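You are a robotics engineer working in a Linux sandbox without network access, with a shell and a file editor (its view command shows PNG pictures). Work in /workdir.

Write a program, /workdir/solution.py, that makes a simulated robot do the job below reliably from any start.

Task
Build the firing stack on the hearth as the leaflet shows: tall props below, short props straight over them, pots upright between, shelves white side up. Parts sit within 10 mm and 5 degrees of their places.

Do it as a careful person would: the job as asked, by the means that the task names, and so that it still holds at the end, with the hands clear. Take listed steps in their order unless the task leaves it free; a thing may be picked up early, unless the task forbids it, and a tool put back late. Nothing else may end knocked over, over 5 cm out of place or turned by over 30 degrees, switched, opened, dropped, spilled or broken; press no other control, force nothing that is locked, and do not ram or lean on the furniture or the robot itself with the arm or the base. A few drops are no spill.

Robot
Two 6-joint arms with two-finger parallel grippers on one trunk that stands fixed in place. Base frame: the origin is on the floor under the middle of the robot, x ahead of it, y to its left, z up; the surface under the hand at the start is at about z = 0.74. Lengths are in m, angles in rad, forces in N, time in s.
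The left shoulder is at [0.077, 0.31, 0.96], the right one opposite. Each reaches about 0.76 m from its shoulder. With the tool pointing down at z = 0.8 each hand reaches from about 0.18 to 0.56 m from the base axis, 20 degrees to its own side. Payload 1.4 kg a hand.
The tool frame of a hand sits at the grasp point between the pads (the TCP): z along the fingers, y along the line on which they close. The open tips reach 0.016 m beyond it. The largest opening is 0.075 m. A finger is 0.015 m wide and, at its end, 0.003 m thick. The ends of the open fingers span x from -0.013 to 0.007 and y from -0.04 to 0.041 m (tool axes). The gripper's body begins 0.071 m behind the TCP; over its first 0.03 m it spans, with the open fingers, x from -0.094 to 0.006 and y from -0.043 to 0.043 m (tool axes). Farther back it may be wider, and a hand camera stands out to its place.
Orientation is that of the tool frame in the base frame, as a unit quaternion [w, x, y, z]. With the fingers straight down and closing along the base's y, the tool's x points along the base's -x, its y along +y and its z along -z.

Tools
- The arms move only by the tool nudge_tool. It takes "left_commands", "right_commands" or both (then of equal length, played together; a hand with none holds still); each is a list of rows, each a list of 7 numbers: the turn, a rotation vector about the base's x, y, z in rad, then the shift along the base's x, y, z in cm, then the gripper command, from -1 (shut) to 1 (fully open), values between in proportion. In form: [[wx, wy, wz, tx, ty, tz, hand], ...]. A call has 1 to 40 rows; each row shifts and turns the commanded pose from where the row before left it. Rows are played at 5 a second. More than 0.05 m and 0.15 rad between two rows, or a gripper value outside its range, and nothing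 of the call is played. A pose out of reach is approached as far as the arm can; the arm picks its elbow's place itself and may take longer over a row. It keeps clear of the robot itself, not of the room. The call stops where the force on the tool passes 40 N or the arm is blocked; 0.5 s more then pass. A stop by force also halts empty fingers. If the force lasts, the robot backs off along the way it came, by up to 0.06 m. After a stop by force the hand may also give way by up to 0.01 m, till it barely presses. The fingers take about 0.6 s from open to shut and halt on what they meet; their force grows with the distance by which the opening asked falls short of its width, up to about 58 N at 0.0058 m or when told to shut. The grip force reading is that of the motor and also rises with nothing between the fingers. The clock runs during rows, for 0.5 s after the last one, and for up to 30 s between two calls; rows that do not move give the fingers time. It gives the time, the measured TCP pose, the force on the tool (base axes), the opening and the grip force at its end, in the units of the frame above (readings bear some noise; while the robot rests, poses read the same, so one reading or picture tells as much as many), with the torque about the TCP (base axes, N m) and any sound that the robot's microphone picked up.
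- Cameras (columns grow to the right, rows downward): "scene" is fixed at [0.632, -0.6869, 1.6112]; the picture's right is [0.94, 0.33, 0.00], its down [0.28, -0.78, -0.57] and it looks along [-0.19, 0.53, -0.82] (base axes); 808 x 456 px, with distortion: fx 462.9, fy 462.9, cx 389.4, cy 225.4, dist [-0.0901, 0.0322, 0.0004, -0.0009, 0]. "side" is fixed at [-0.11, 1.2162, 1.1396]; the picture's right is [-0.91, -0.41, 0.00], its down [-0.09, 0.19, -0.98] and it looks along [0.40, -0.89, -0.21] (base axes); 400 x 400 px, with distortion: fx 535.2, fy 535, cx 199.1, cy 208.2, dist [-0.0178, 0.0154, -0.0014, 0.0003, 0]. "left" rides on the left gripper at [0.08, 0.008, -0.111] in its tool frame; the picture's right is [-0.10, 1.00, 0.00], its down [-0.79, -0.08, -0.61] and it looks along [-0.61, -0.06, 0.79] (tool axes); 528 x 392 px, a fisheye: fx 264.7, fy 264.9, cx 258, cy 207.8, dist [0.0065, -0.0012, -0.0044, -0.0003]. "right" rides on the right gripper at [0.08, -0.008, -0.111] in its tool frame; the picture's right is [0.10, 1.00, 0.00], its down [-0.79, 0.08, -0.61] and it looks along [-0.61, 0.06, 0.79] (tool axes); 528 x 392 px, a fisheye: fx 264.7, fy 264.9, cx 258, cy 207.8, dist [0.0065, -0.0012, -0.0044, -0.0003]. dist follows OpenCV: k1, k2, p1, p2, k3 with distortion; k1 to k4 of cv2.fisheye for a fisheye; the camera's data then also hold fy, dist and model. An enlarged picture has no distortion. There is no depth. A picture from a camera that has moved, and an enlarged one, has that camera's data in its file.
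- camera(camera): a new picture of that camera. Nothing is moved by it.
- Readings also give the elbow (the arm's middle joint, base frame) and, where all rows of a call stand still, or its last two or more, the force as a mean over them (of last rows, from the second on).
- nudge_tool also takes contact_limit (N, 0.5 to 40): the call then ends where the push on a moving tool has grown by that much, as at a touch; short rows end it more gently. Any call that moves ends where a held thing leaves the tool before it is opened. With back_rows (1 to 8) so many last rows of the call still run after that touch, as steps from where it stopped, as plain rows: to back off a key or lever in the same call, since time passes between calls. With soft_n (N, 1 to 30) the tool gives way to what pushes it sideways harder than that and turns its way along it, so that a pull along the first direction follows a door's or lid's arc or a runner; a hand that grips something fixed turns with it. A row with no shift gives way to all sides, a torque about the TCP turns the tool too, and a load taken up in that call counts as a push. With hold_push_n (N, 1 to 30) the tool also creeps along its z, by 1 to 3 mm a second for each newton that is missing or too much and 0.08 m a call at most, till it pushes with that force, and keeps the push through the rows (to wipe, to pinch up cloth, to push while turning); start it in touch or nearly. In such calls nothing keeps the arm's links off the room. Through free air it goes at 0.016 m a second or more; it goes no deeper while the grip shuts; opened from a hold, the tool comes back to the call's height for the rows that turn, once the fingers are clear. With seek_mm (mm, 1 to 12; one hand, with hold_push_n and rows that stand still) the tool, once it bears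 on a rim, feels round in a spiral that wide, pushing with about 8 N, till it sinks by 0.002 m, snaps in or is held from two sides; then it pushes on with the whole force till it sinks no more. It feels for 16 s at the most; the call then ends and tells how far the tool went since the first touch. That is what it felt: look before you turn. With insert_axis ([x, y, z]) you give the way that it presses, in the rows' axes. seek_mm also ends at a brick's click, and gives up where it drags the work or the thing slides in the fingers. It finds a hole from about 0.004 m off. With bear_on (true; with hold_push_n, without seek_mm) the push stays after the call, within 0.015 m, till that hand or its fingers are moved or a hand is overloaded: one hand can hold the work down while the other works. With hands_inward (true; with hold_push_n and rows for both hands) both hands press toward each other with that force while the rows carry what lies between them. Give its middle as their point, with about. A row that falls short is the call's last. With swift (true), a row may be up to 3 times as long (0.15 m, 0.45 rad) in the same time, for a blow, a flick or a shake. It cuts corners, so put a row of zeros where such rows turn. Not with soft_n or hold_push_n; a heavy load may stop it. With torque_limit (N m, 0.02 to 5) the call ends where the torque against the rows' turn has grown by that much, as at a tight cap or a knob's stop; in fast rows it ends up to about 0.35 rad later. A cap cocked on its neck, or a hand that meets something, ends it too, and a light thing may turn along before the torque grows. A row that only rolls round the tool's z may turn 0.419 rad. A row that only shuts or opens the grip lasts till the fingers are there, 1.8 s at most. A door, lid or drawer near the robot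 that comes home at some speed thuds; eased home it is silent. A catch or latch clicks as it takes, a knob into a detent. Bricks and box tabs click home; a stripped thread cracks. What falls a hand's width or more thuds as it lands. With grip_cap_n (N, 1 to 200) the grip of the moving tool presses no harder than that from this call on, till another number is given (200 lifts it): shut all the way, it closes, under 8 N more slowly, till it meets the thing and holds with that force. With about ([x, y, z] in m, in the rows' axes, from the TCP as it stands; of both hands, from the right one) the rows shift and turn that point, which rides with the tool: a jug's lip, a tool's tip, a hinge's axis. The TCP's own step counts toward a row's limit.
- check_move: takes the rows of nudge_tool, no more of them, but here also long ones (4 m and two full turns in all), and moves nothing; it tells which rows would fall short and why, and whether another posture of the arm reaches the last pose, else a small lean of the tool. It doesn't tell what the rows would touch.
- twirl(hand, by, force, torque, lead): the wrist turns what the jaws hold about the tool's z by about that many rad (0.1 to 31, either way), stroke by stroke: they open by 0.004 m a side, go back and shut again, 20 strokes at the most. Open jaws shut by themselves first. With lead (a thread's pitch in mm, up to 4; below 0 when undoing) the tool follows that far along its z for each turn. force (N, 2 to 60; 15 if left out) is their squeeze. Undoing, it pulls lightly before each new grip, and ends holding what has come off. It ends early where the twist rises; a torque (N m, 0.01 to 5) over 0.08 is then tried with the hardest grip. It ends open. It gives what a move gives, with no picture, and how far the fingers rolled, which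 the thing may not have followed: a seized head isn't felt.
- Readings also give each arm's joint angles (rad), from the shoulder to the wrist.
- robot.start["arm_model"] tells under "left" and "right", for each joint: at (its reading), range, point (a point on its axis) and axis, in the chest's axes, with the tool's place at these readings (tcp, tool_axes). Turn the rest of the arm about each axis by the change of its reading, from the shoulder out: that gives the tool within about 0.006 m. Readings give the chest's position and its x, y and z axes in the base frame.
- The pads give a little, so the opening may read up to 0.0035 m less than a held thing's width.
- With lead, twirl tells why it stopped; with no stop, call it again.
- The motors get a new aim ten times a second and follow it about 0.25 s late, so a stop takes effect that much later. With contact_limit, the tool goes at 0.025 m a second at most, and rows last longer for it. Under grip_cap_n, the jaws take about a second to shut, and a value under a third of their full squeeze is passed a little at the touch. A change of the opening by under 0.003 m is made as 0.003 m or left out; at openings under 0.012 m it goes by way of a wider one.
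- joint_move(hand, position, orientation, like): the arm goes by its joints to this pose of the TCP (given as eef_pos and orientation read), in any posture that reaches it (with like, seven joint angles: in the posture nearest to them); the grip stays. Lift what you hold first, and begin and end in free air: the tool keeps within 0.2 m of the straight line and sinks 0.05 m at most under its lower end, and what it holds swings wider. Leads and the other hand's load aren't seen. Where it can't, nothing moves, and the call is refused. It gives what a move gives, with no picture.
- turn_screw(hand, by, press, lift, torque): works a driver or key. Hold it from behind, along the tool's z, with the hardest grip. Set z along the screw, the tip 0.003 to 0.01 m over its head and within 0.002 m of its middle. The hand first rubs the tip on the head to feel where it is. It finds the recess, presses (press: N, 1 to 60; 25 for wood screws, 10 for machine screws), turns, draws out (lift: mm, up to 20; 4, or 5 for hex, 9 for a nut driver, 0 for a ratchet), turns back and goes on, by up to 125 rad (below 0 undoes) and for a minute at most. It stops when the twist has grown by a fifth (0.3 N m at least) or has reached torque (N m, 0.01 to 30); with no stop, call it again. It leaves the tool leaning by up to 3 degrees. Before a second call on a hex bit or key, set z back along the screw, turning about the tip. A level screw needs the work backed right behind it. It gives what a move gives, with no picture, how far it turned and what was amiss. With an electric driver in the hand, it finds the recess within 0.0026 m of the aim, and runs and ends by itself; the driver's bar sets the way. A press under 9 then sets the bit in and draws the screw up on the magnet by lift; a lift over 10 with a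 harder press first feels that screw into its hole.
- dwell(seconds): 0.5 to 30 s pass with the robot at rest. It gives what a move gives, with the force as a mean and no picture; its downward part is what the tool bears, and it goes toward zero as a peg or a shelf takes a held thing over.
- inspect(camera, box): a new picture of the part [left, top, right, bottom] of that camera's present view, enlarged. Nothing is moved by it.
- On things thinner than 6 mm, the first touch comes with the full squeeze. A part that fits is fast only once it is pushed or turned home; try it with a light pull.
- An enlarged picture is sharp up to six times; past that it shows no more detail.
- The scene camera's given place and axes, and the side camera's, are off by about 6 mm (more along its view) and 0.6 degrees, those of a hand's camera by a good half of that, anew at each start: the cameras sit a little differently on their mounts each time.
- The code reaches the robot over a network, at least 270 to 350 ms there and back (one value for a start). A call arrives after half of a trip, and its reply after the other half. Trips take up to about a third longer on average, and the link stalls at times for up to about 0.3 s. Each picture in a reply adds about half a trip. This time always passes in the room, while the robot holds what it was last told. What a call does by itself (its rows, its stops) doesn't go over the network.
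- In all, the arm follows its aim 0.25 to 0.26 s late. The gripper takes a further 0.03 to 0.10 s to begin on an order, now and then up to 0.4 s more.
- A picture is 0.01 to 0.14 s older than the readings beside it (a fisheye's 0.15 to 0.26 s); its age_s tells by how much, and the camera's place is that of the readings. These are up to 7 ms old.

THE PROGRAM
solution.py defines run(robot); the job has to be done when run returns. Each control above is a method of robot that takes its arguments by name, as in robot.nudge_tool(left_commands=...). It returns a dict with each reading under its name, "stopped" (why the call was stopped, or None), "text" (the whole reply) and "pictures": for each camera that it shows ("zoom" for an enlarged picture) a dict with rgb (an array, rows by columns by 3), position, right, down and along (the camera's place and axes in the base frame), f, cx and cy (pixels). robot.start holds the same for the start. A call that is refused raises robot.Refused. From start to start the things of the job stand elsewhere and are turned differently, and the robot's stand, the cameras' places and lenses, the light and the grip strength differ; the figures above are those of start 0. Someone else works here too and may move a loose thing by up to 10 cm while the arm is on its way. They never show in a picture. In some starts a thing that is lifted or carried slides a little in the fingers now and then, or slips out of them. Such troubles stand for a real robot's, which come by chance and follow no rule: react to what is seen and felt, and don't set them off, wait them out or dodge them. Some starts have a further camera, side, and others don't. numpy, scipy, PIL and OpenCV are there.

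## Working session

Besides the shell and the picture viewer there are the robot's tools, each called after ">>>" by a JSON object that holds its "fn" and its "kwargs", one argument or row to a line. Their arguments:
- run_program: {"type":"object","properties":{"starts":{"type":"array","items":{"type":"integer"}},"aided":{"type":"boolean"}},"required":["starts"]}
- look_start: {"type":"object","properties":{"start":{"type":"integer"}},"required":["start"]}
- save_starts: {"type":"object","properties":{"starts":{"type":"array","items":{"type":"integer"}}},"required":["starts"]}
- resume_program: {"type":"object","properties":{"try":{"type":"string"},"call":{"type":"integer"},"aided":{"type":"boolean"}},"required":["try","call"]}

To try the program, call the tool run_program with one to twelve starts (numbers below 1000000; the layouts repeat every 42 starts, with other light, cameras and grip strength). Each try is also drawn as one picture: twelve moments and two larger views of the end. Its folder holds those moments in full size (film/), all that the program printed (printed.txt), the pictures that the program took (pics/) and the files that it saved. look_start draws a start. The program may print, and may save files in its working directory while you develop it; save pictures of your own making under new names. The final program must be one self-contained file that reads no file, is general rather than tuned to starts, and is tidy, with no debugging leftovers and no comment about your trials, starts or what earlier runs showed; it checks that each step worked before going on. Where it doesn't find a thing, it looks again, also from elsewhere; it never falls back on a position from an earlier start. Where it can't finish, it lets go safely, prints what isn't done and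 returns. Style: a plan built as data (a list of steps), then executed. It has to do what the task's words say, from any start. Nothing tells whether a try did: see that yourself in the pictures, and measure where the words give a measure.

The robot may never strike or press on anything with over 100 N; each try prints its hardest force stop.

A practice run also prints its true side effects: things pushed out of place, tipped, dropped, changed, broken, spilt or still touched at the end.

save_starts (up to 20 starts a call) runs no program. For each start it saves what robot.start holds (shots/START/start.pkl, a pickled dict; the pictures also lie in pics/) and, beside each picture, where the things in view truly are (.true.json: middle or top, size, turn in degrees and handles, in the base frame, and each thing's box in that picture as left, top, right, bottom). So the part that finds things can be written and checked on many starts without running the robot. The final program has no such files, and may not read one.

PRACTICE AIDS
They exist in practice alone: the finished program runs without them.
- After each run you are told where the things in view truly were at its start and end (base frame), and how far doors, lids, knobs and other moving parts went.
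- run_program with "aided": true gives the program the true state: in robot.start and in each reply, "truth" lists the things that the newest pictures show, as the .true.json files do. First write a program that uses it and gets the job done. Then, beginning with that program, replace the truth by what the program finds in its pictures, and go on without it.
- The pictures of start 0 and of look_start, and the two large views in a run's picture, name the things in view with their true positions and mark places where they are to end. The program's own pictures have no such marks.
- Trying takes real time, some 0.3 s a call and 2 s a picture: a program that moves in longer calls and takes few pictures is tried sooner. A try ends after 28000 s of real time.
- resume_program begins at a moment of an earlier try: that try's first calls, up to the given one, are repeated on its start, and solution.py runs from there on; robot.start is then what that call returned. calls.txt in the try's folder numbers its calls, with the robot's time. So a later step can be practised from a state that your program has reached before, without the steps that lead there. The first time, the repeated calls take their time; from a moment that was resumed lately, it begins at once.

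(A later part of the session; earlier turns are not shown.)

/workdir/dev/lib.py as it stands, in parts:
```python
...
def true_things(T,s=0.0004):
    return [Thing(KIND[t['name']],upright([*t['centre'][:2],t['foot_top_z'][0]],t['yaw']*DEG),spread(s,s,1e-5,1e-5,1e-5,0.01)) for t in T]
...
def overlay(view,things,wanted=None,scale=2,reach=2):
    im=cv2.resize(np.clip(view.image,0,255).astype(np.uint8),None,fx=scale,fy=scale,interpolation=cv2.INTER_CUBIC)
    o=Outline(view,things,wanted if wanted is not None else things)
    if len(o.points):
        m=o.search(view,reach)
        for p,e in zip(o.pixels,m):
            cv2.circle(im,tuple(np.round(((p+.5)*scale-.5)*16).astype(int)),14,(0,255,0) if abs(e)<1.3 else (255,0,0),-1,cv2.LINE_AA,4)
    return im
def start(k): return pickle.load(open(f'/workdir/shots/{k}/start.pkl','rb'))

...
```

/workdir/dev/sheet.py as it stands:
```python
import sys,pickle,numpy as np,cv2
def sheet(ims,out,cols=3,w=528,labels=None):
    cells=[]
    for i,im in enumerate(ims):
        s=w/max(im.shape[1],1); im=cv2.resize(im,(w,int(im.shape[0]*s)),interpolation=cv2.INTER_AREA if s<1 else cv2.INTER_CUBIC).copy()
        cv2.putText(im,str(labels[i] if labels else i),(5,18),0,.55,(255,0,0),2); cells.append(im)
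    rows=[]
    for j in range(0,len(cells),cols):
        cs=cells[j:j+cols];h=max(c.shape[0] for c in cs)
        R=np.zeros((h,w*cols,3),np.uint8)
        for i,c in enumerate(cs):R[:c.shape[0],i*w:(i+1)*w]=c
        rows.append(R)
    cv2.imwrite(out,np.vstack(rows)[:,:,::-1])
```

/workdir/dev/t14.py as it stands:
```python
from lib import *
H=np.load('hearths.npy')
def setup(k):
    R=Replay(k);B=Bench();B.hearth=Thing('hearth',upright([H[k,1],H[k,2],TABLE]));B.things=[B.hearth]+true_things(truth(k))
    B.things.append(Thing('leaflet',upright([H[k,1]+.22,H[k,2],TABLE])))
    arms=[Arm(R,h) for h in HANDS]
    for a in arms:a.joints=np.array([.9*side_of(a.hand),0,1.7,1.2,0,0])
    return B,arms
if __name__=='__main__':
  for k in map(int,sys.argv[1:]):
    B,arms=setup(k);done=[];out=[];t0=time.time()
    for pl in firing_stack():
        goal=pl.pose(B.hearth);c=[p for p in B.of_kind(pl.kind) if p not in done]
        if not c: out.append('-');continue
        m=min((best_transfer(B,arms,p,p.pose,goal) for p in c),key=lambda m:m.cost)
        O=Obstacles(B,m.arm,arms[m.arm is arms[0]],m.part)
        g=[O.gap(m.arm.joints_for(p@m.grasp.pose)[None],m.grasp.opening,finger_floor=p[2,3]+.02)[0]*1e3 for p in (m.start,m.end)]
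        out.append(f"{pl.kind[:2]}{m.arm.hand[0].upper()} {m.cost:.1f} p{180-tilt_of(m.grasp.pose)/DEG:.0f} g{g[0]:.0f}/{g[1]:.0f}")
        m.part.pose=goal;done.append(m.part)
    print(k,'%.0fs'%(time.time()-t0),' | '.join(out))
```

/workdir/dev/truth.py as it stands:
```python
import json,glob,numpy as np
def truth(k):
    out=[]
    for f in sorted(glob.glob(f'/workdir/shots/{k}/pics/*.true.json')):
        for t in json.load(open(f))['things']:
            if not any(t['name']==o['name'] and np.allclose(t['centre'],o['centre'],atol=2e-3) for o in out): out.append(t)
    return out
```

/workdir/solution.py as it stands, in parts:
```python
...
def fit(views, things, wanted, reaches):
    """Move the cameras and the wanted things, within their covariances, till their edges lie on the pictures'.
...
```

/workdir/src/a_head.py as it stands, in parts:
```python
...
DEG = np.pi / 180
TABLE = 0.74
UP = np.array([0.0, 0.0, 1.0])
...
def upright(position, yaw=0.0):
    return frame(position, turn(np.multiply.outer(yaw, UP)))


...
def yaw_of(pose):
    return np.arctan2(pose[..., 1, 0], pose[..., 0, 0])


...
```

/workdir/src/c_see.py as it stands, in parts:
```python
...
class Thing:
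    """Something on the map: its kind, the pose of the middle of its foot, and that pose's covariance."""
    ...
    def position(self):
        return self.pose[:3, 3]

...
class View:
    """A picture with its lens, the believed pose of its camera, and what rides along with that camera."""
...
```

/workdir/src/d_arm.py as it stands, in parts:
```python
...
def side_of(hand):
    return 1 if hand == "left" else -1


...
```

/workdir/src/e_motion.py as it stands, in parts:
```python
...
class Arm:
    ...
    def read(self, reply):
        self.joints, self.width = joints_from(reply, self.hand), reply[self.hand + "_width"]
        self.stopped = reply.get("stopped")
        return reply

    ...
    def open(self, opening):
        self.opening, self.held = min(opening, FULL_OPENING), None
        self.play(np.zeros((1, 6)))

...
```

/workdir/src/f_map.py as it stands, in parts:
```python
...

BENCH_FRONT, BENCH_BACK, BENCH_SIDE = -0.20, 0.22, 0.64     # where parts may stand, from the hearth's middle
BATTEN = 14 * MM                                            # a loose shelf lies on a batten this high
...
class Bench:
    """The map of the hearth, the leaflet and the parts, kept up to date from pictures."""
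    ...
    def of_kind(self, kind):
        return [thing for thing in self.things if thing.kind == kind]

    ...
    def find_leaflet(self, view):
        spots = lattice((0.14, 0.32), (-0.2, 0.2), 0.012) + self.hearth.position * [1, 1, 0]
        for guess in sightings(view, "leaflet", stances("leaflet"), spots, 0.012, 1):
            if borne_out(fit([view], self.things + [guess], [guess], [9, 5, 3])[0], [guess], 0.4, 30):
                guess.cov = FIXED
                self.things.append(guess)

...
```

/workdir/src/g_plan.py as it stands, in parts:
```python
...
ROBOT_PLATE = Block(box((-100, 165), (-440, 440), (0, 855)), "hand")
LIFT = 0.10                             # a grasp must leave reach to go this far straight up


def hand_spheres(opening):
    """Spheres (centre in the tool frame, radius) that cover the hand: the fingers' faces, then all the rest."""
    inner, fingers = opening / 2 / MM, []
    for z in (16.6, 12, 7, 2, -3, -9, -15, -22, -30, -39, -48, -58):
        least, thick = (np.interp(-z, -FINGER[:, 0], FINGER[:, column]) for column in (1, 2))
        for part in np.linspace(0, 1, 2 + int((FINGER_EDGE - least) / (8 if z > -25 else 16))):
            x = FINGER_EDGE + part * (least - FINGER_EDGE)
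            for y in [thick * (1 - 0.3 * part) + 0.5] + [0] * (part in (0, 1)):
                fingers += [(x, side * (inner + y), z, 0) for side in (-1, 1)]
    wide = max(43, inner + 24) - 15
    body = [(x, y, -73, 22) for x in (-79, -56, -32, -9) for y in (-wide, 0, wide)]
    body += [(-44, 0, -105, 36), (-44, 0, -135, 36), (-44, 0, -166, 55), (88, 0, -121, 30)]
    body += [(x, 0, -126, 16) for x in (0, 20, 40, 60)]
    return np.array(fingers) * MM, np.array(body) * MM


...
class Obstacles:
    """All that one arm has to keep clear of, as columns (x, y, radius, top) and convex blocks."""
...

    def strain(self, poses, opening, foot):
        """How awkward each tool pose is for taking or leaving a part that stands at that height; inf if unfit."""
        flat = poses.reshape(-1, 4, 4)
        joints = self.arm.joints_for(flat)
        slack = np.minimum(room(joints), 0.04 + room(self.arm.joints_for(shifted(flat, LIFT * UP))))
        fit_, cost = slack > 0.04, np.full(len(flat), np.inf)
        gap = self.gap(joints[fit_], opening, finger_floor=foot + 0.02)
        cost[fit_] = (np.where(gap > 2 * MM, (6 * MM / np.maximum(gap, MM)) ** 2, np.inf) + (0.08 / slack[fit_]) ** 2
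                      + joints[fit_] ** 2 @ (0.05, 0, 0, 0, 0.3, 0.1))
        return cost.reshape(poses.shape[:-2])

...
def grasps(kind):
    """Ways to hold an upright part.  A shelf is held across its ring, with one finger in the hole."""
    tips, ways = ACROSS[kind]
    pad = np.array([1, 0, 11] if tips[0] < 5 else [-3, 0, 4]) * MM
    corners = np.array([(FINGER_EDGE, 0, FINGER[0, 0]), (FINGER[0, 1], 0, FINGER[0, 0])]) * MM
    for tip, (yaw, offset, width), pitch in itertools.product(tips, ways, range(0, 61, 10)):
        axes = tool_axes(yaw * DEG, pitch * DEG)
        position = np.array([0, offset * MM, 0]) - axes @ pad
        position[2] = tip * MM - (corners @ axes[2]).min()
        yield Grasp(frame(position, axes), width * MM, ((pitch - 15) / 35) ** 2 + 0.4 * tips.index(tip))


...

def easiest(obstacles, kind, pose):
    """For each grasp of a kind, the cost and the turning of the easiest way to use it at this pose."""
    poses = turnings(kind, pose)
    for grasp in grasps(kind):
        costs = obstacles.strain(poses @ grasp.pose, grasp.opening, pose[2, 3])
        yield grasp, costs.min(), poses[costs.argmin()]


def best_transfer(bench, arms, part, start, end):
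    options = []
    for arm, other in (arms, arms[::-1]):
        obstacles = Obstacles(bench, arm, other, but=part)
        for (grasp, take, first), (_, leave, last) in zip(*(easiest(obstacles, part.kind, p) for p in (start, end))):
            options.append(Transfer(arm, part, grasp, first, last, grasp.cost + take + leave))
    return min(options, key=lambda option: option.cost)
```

```bash
cd /workdir/dev && python3 - <<'E'
s=open('t14.py').read()
s=s.replace("        m.part.pose=goal;","""        if m.cost>3:
            print('  hard',k,pl,m.part.position,round(m.cost,1))
            for a,o in (arms,arms[::-1]):
                O=Obstacles(B,a,o,m.part)
                for p in (m.part.pose,goal):
                    c=np.array([c for g,c,_ in easiest(O,pl.kind,p)]).reshape(-1,7)
                    if np.isfinite(c).any():print('      ',a.hand,'take' if p is not goal else 'put ',' / '.join(' '.join('%.1f'%x if x<99 else '-' for x in r) for r in c))
        m.part.pose=goal;""").replace("    print(k,'%.0fs'","    if 0:print(k,'%.0fs'")
open('t15.py','w').write(s)
E
(python3 t15.py $(seq 0 19) > /tmp/a.txt & python3 t15.py $(seq 20 39) > /tmp/b.txt; wait); cat /tmp/a.txt /tmp/b.txt | cut -c1-170
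```

```text
  hard 1 Place(kind='vase', bearing=270, level=0.14) [ 0.669 -0.084  0.74 ] inf
       left put  - - - - - 0.3 0.2
       right put  - - - - 0.2 0.1 0.1
  hard 2 Place(kind='cone pack', bearing=90, level=0.14) [0.549 0.414 0.74 ] inf
       left take - - - - - - - / - 0.5 0.2 0.1 0.1 - - / - 0.6 0.4 0.4 0.5 - - / 0.5 0.8 - - - - -
       left put  - - 0.3 0.2 0.2 0.2 0.2 / - - - - - - - / - - - - - - - / - - - 1.3 0.5 0.5 0.6
       right put  - - - - - 1.5 0.5 / - - - - - - - / - - - - - 1.5 - / - - - - - - -
  hard 3 Place(kind='bowl', bearing=180, level=0.08499999999999999) [ 0.714 -0.316  0.74 ] inf
       left put  - - 0.6 0.4 0.6 0.7 0.8 / - - 0.7 0.4 0.5 0.6 0.8
       right put  1.4 0.5 0.3 0.4 0.7 0.6 0.7 / 1.8 0.5 0.3 0.4 0.5 0.6 0.7
  hard 3 Place(kind='cone pack', bearing=90, level=0.14) [0.541 0.043 0.74 ] inf
       left put  - - - 0.5 0.3 0.3 0.3 / - - - - - - - / - - - - - - - / - - - - 0.4 0.4 0.5
       right put  - - - 0.9 0.3 0.3 0.3 / - - - - - - - / - - - - 0.5 1.3 - / - - - - - - -
  hard 4 Place(kind='beaker', bearing=180, level=0.0) [ 0.748 -0.232  0.74 ] inf
       left put  1.3 1.1 0.4 0.5 0.6 0.5 0.6 / 2.3 2.7 0.4 0.4 0.6 0.5 0.6
       right put  1.3 1.0 0.4 0.5 0.6 0.5 0.6 / 2.2 2.1 0.4 0.4 0.6 0.5 0.6
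  hard 4 Place(kind='cone pack', bearing=90, level=0.14) [0.351 0.392 0.74 ] inf
       left take - - - - - - - / 0.2 0.2 0.2 0.3 0.3 - - / 0.1 0.2 0.2 0.2 0.3 - - / - - - - - - -
       left put  - - - 0.9 0.2 0.2 0.2 / - - - - - - - / - - - - - - - / - - - - - 0.6 0.6
       right put  - - - - - 0.4 0.4 / - - - - - - - / - - - - - - - / - - - - - - -
  hard 6 Place(kind='vase', bearing=270, level=0.14) [ 0.401 -0.403  0.74 ] 7.6
       left put  - - - - 0.3 0.1 0.1
       right take 0.1 0.1 0.1 0.1 0.1 6.3 -
       right put  - - - - - 0.2 0.1
  hard 7 Place(kind='bowl', bearing=300, level=0.08499999999999999) [0.414 0.299 0.74 ] inf
       left take 0.1 0.1 0.1 0.1 0.1 1.3 - / 0.1 0.1 0.1 0.1 0.1 0.3 -
       right put  - - - 0.3 0.2 0.3 - / - - - 0.4 0.2 0.2 0.6
  hard 9 Place(kind='cone pack', bearing=90, level=0.14) [0.509 0.252 0.74 ] inf
       left take 0.4 0.4 0.5 0.7 1.4 - - / 0.3 0.3 0.4 0.4 0.5 - - / - - - - - - - / 0.3 0.1 0.1 0.1 0.1 - -
       left put  - - - - - - 0.4 / - - - - - - - / - - - - - - - / - - - - - - -
       right put  - - - - 0.7 0.2 0.2 / - - - - - - - / - - - - - - - / - - - - - - -
  hard 10 Place(kind='beaker', bearing=60, level=0.0) [ 0.518 -0.308  0.74 ] 5.3
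       left put  - - - - 0.3 0.6 7.2 / - - - - 0.3 0.3 1.7
       right take 0.3 0.1 0.1 0.0 0.0 0.0 2.7 / 0.3 0.1 0.0 0.0 0.0 0.0 0.3
       right put  - - - - - - - / - - - - - - 3.0
  hard 10 Place(kind='cone pack', bearing=90, level=0.14) [0.485 0.42  0.74 ] inf
       left take 0.2 0.2 0.2 0.2 0.3 - - / - - - - - - - / - - - - - - - / 0.2 0.2 0.2 0.2 0.2 - -
       left put  - - - - - 0.2 0.2 / - - - - - - - / - - - - - - - / - - - - - - -
  hard 10 Place(kind='vase', bearing=270, level=0.14) [ 0.742 -0.17   0.74 ] inf
       left put  - - - - - 0.8 0.2
       right put  - - - - - 0.5 0.1
  hard 11 Place(kind='short prop', bearing=240, level=0.08499999999999999) [ 0.408 -0.038  0.74 ] 4.2
       left take - - - - - - - / 5.1 - - - - - -
       left put  - - - 0.2 0.1 0.1 0.1 / - - - 0.2 0.1 0.1 0.1
       right take - - - - 3.5 4.4 - / - - - - 3.5 4.4 -
       right put  - - - 0.2 0.1 0.1 0.1 / - - - 0.2 0.1 0.1 0.1
  hard 16 Place(kind='cone pack', bearing=90, level=0.14) [0.441 0.036 0.74 ] inf
       left take - - - - 0.2 - - / - - - - - - - / - - - - - - - / - - - - - - -
       left put  - - - - - 0.3 0.3 / - - - - - - - / - - - - - - - / - - - - - - -
       right take - - - - 1.2 - - / - - - - - - - / - - - - - - - / - - - - - - -
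       right put  - - - - - 0.4 0.3 / - - - - - - - / - - - - - - - / - - - - - - -
  hard 17 Place(kind='cone pack', bearing=90, level=0.14) [0.661 0.346 0.74 ] inf
       left take - - - - - - - / - - - - 0.3 - - / - - - - - - - / - - - - - - -
       left put  - - - - 0.4 0.3 0.3 / - - - - - - - / - - - - - - - / - - - - - 0.9 0.5
       right put  - - - - 0.5 0.3 0.3 / - - - - - - - / - - - - - 2.0 - / - - - - - - -
  hard 19 Place(kind='bowl', bearing=180, level=0.08499999999999999) [0.63  0.052 0.74 ] inf
       left put  - - 0.5 0.6 0.6 0.6 0.7 / - - 0.5 0.4 0.6 0.6 0.7
       right put  - - - 1.4 0.7 0.6 0.8 / - - - 1.0 0.7 0.6 0.8
  hard 20 Place(kind='beaker', bearing=180, level=0.0) [ 0.755 -0.206  0.74 ] inf
       left put  0.7 0.4 0.4 0.5 0.6 0.5 0.6 / 0.8 0.3 0.3 0.4 0.5 0.5 0.6
       right put  - - 0.9 0.6 0.7 0.6 0.7 / - - 1.3 0.5 0.6 0.6 0.7
  hard 21 Place(kind='bowl', bearing=180, level=0.08499999999999999) [ 0.745 -0.269  0.74 ] inf
       left put  - - 0.5 0.6 0.6 0.6 0.7 / - - 0.5 0.4 0.6 0.6 0.7
       right put  - - - 1.4 0.7 0.6 0.8 / - - - 1.0 0.7 0.6 0.8
  hard 22 Place(kind='beaker', bearing=180, level=0.0) [ 0.568 -0.051  0.74 ] inf
       left put  0.7 0.4 0.4 0.5 0.6 0.5 0.6 / 0.8 0.3 0.3 0.4 0.5 0.5 0.6
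       right put  - - 0.9 0.5 0.7 0.6 0.7 / - - 1.2 0.5 0.6 0.6 0.7
  hard 22 Place(kind='cone pack', bearing=90, level=0.14) [0.319 0.222 0.74 ] inf
       left take 0.1 0.1 8.9 - - - - / - - - - - - - / 0.3 0.4 0.4 0.6 1.2 - - / 0.3 0.4 0.4 0.6 0.9 - -
       left put  - - - 0.2 0.2 0.2 0.2 / - - - - - - - / - - - - - - - / - - - - - 0.7 0.6
       right take - - - - - - - / - - - - - - - / - - - 0.3 0.2 - - / - - - - - - -
       right put  - - - - - - 0.5 / - - - - - - - / - - - - - - - / - - - - - - -
  hard 23 Place(kind='short prop', bearing=240, level=0.08499999999999999) [ 0.308 -0.144  0.74 ] 3.1
       left put  - - - 0.2 0.2 0.2 0.2 / - - - 0.2 0.1 0.1 0.2
       right take - - - - - - - / - - - 3.9 2.0 - -
       right put  0.7 0.2 0.1 0.1 0.1 0.1 0.2 / 0.9 0.2 0.1 0.1 0.1 0.1 0.1
  hard 27 Place(kind='bowl', bearing=180, level=0.08499999999999999) [ 0.545 -0.141  0.74 ] 5.5
       left put  - - 0.6 0.4 0.6 0.7 0.8 / - - 0.7 0.4 0.5 0.6 0.8
       right take - - - - 4.4 - - / - - - - - - -
       right put  1.4 0.5 0.3 0.4 0.7 0.6 0.7 / 1.9 0.6 0.3 0.4 0.5 0.6 0.7
  hard 28 Place(kind='cone pack', bearing=90, level=0.14) [0.309 0.513 0.74 ] inf
       left take - - - - - - - / 0.2 0.2 0.2 0.2 0.2 - - / 0.2 0.2 0.3 0.3 0.4 - - / 2.1 - - - - - -
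       left put  - - 0.2 0.2 0.2 0.2 0.3 / - - - - - - - / - - - - - - - / - - 1.0 0.4 0.4 0.5 0.6
       right put  - - - - - 0.5 0.5 / - - - - - - - / - - - - 0.5 1.3 - / - - - - - - -
  hard 29 Place(kind='bowl', bearing=180, level=0.08499999999999999) [0.612 0.007 0.74 ] inf
       left put  - - - 1.4 0.7 0.6 0.8 / - - - 1.0 0.7 0.6 0.8
       right put  - - 0.5 0.6 0.6 0.6 0.7 / - - 0.5 0.4 0.6 0.6 0.7
  hard 29 Place(kind='cone pack', bearing=90, level=0.14) [0.708 0.349 0.74 ] inf
       left put  - - - - 0.4 0.3 0.3 / - - - - - - - / - - - - - - - / - - - - - 0.8 0.5
       right put  - - - - 0.5 0.3 0.3 / - - - - - - - / - - - - - 2.0 - / - - - - - - -
  hard 33 Place(kind='bowl', bearing=180, level=0.08499999999999999) [ 0.707 -0.181  0.74 ] inf
       left put  1.4 0.5 0.3 0.4 0.7 0.6 0.7 / 1.9 0.6 0.3 0.4 0.5 0.6 0.7
       right put  - - 0.6 0.4 0.6 0.7 0.8 / - - 0.7 0.4 0.5 0.6 0.8
  hard 35 Place(kind='cone pack', bearing=90, level=0.14) [0.414 0.461 0.74 ] inf
       left take - - - - - - - / 0.1 0.1 0.1 0.2 0.2 - - / 0.9 - - - - - - / 0.2 0.2 0.3 0.3 0.4 - -
       left put  - - - 0.2 0.2 0.2 0.2 / - - - - - - - / - - - - - - - / - - - - - 0.7 0.7
       right put  - - - - - - 0.5 / - - - - - - - / - - - - - - - / - - - - - - -
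  hard 36 Place(kind='cone pack', bearing=90, level=0.14) [0.659 0.161 0.74 ] inf
       left put  - - - - - 0.2 0.2 / - - - - - - - / - - - - - - - / - - - - - - -
  hard 36 Place(kind='vase', bearing=270, level=0.14) [ 0.583 -0.314  0.74 ] 7.8
       left put  - - - - - 0.8 0.2
       right take 1.6 - 0.2 0.1 0.1 6.3 -
       right put  - - - - - 0.5 0.1
  hard 37 Place(kind='cone pack', bearing=90, level=0.14) [0.702 0.428 0.74 ] inf
       left put  - - - 0.2 0.2 0.2 0.2 / - - - - - - - / - - - - - - - / - - - - - 0.7 0.6
       right put  - - - - - - 0.5 / - - - - - - - / - - - - - - - / - - - - - - -
  hard 38 Place(kind='cone pack', bearing=90, level=0.14) [0.651 0.407 0.74 ] inf
       left take - - - - - - - / - - - - - - - / - - - - 0.2 - - / - - - - - - -
       left put  - - - - 0.5 0.2 0.2 / - - - - - - - / - - - - - - - / - - - - - - -
       right put  - - - - - - 0.4 / - - - - - - - / - - - - - - - / - - - - - - -
```

```bash
cd /workdir/dev && cat > t16.py <<'E'
from lib import *
H=np.load('hearths.npy');cams=pickle.load(open('scenecams.pkl','rb'));out={};ims=[]
for k in range(40):
    v=View(start(k)['pictures']['scene']);v.pose=cams[k];B=Bench();B.hearth=Thing('hearth',upright([H[k,1],H[k,2],TABLE]));B.things=[B.hearth]+true_things(truth(k))
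    B.find_leaflet(v);L=B.of_kind('leaflet')
    if L:
        out[k]=L[0].pose;s,_=fit([v],B.things,L,[2]);print(k,(L[0].position-B.hearth.position)[:2].round(3),round(yaw_of(L[0].pose)/DEG),s[v,L[0]],end=' | ')
        if k%7==0:ims.append(overlay(v,B.things,L))
    else: print(k,'none',end=' | ')
pickle.dump(out,open('leaflets.pkl','wb'));sheet(ims,'../pics/a.png',cols=3,w=530)
P=np.array([np.array(t['centre'][:2])-H[k,1:3] for k in range(40) for t in truth(k)]);print(P.min(0),P.max(0))
E
python3 t16.py
```

```text
0 [0.2   0.105] -3 (122, 89) | 1 [ 0.236 -0.087] -12 (118, 68) | 2 [ 0.208 -0.036] -6 (122, 93) | 3 none | 4 [0.208 0.079] -3 (122, 69) | 5 [ 0.226 -0.096] 14 (114, 48) | 6 [0.201 0.058] 10 (122, 83) | 7 none | 8 [ 0.234 -0.055] -9 (122, 76) | 9 [ 0.248 -0.038] 11 (122, 62) | 10 none | 11 [ 0.215 -0.056] -3 (122, 62) | 12 [ 0.212 -0.11 ] -9 (112, 59) | 13 none | 14 [ 0.241 -0.01 ] 6 (120, 89) | 15 [0.167 0.032] -2 (122, 52) | 16 [ 0.244 -0.127] 12 (116, 82) | 17 [ 0.19  -0.053] -1 (121, 91) | 18 [0.212 0.031] 3 (122, 80) | 19 [ 0.234 -0.045] -1 (111, 73) | 20 [ 0.234 -0.016] 14 (110, 67) | 21 [ 0.235 -0.033] 1 (122, 56) | 22 [0.189 0.022] -5 (120, 86) | 23 [ 0.234 -0.096] 2 (122, 81) | 24 none | 25 [ 0.249 -0.046] 10 (110, 73) | 26 [ 0.198 -0.055] 2 (122, 66) | 27 none | 28 [ 0.225 -0.041] 4 (122, 84) | 29 [0.239 0.119] -12 (122, 62) | 30 [ 0.217 -0.11 ] 3 (112, 56) | 31 [ 0.216 -0.109] 0 (116, 88) | 32 [ 0.253 -0.045] 6 (116, 84) | 33 [0.218 0.067] -7 (122, 85) | 34 [ 0.218 -0.133] -3 (118, 57) | 35 [0.238 0.006] 2 (120, 86) | 36 [0.192 0.055] 1 (112, 60) | 37 [ 0.233 -0.026] 7 (116, 67) | 38 [ 0.257 -0.081] 14 (122, 67) | 39 [ 0.211 -0.036] 5 (120, 70) | [-0.1787 -0.5291] [0.2742 0.5138]
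```

```bash
cd /workdir && python3 - <<'E'
p='src/g_plan.py';s=open(p).read()
s=s.replace("(88, 0, -121, 30)]","(88, 8 * side_of(hand), -121, 22)]").replace("def hand_spheres(opening):","def hand_spheres(hand, opening):").replace("hand_spheres(opening)\n","hand_spheres(self.arm.hand, opening)\n")
s=s.replace("[(x, 0, -126, 16) for x in (0, 20, 40, 60)]","[(x, 0, -126, 13) for x in (0, 16, 32, 48, 64)]")
s=s.replace("LIFT = 0.10                             # a grasp must leave reach to go this far straight up\n","")
s=s.replace("def strain(self, poses, opening, foot):","def strain(self, poses, opening, foot, lift):").replace("LIFT * UP","lift * UP")
s=s.replace("range(0, 61, 10)","(0, 10, 20, 30, 36, 42, 47, 52, 57)")
s=s.replace("def easiest(obstacles, kind, pose):","def easiest(obstacles, kind, pose, lift):").replace("pose[2, 3])\n        yield","pose[2, 3], lift)\n        yield")
s=s.replace("zip(*(easiest(obstacles, part.kind, p) for p in (start, end)))","zip(easiest(obstacles, part.kind, start, .04),easiest(obstacles, part.kind, end, np.clip(.93-end[2,3],.04,.1)))")
open(p,'w').write(s)
p='src/f_map.py';s=open(p).read()
s=s.replace("-0.20, 0.22, 0.64","-0.20, 0.32, 0.64")
open(p,'w').write(s)
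for p in ('dev/t14.py','dev/t15.py'):
    s=open(p).read()
    s=s.replace("Thing('leaflet',upright([H[k,1]+.22,H[k,2],TABLE]))","Thing('leaflet',pickle.load(open('leaflets.pkl','rb')).get(k,upright([H[k,1]+.25,H[k,2]+.05,TABLE])))")
    s=s.replace("easiest(O,pl.kind,p)]).reshape(-1,7)","easiest(O,pl.kind,p,.04 if p is not goal else np.clip(.93-p[2,3],.04,.1))]).reshape(-1,9)").replace("m.part.position,round","(m.part.position-B.hearth.position)[:2],B.hearth.position[:2].round(2),round").replace("print('  hard',k,pl,","print('  hard',k,pl.kind,pl.bearing,")
    s=s.replace("if np.isfinite(c).any():","if np.isfinite(c).any() and p is not goal:")
    open(p,'w').write(s)
E
cd dev; (python3 t15.py $(seq 0 19) > /tmp/a.txt & python3 t15.py $(seq 20 39) > /tmp/b.txt; wait); cat /tmp/a.txt /tmp/b.txt | cut -c1-170
```

```text
  hard 1 vase 270 [ 0.129  -0.0836] [ 0.54 -0.  ] 4.2
       right take - - - - - - - 3.0 -
  hard 3 cone pack 90 [0.1012 0.0933] [ 0.44 -0.05] inf
  hard 4 cone pack 90 [-0.1389  0.3923] [ 0.49 -0.  ] inf
       left take - - - - - - - - - / 0.2 0.2 0.2 0.3 0.3 0.3 0.5 - - / 0.1 0.2 0.2 0.2 0.3 0.3 0.4 - - / - - - - - - - - -
  hard 7 bowl 300 [-0.1258  0.3989] [ 0.54 -0.1 ] inf
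       left take 0.1 0.1 0.1 0.1 0.1 0.1 0.1 0.6 - / 0.1 0.1 0.1 0.1 0.1 0.1 0.1 0.2 -
  hard 9 cone pack 90 [-0.0307  0.352 ] [ 0.54 -0.1 ] inf
       left take 0.4 0.4 0.5 0.7 0.9 2.0 - - - / 0.3 0.3 0.4 0.4 0.5 0.6 0.7 - - / - - - - - - - - - / 0.2 0.1 0.1 0.1 0.1 0.1 0.2 - -
  hard 10 beaker 60 [ 0.0662 -0.3499] [0.59 0.05] inf
       right take - - - 0.3 0.2 0.2 0.2 0.2 0.2 / - - - 0.3 0.1 0.1 0.2 0.2 0.2
  hard 10 vase 270 [ 0.1522 -0.2199] [0.59 0.05] 5.2
       right take - - - - - - - 4.0 -
  hard 11 short prop 240 [-0.082  -0.0879] [0.49 0.05] 3.9
       left take 5.0 - - - 6.4 4.0 7.2 - - / 5.0 - - - 4.7 4.2 - - -
       right take - - - - 5.8 3.2 3.4 5.4 - / - - - - 4.1 3.2 3.4 5.4 -
  hard 17 cone pack 90 [0.171  0.3959] [ 0.49 -0.05] inf
       left take - - - - - - - - - / - - - - 0.4 0.3 0.3 - - / - - - - - - 1.2 - - / - - - - - - - - -
  hard 19 bowl 180 [0.1398 0.0024] [0.49 0.05] inf
  hard 27 bowl 180 [ 0.105 -0.091] [ 0.44 -0.05] 3.1
       right take - - - - 7.2 1.9 2.0 2.6 - / - - - - 2.4 1.9 2.0 2.7 -
  hard 29 bowl 180 [0.1219 0.057 ] [ 0.49 -0.05] inf
  hard 36 cone pack 90 [0.0691 0.1109] [0.59 0.05] inf
  hard 37 cone pack 90 [0.212  0.3782] [0.49 0.05] inf
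  hard 38 cone pack 90 [0.1111 0.4072] [ 0.54 -0.  ] inf
       left take - - - - - - - - - / - - - - - - - - - / - - - 0.5 0.2 0.2 0.2 - - / - - - - - - - - -
```

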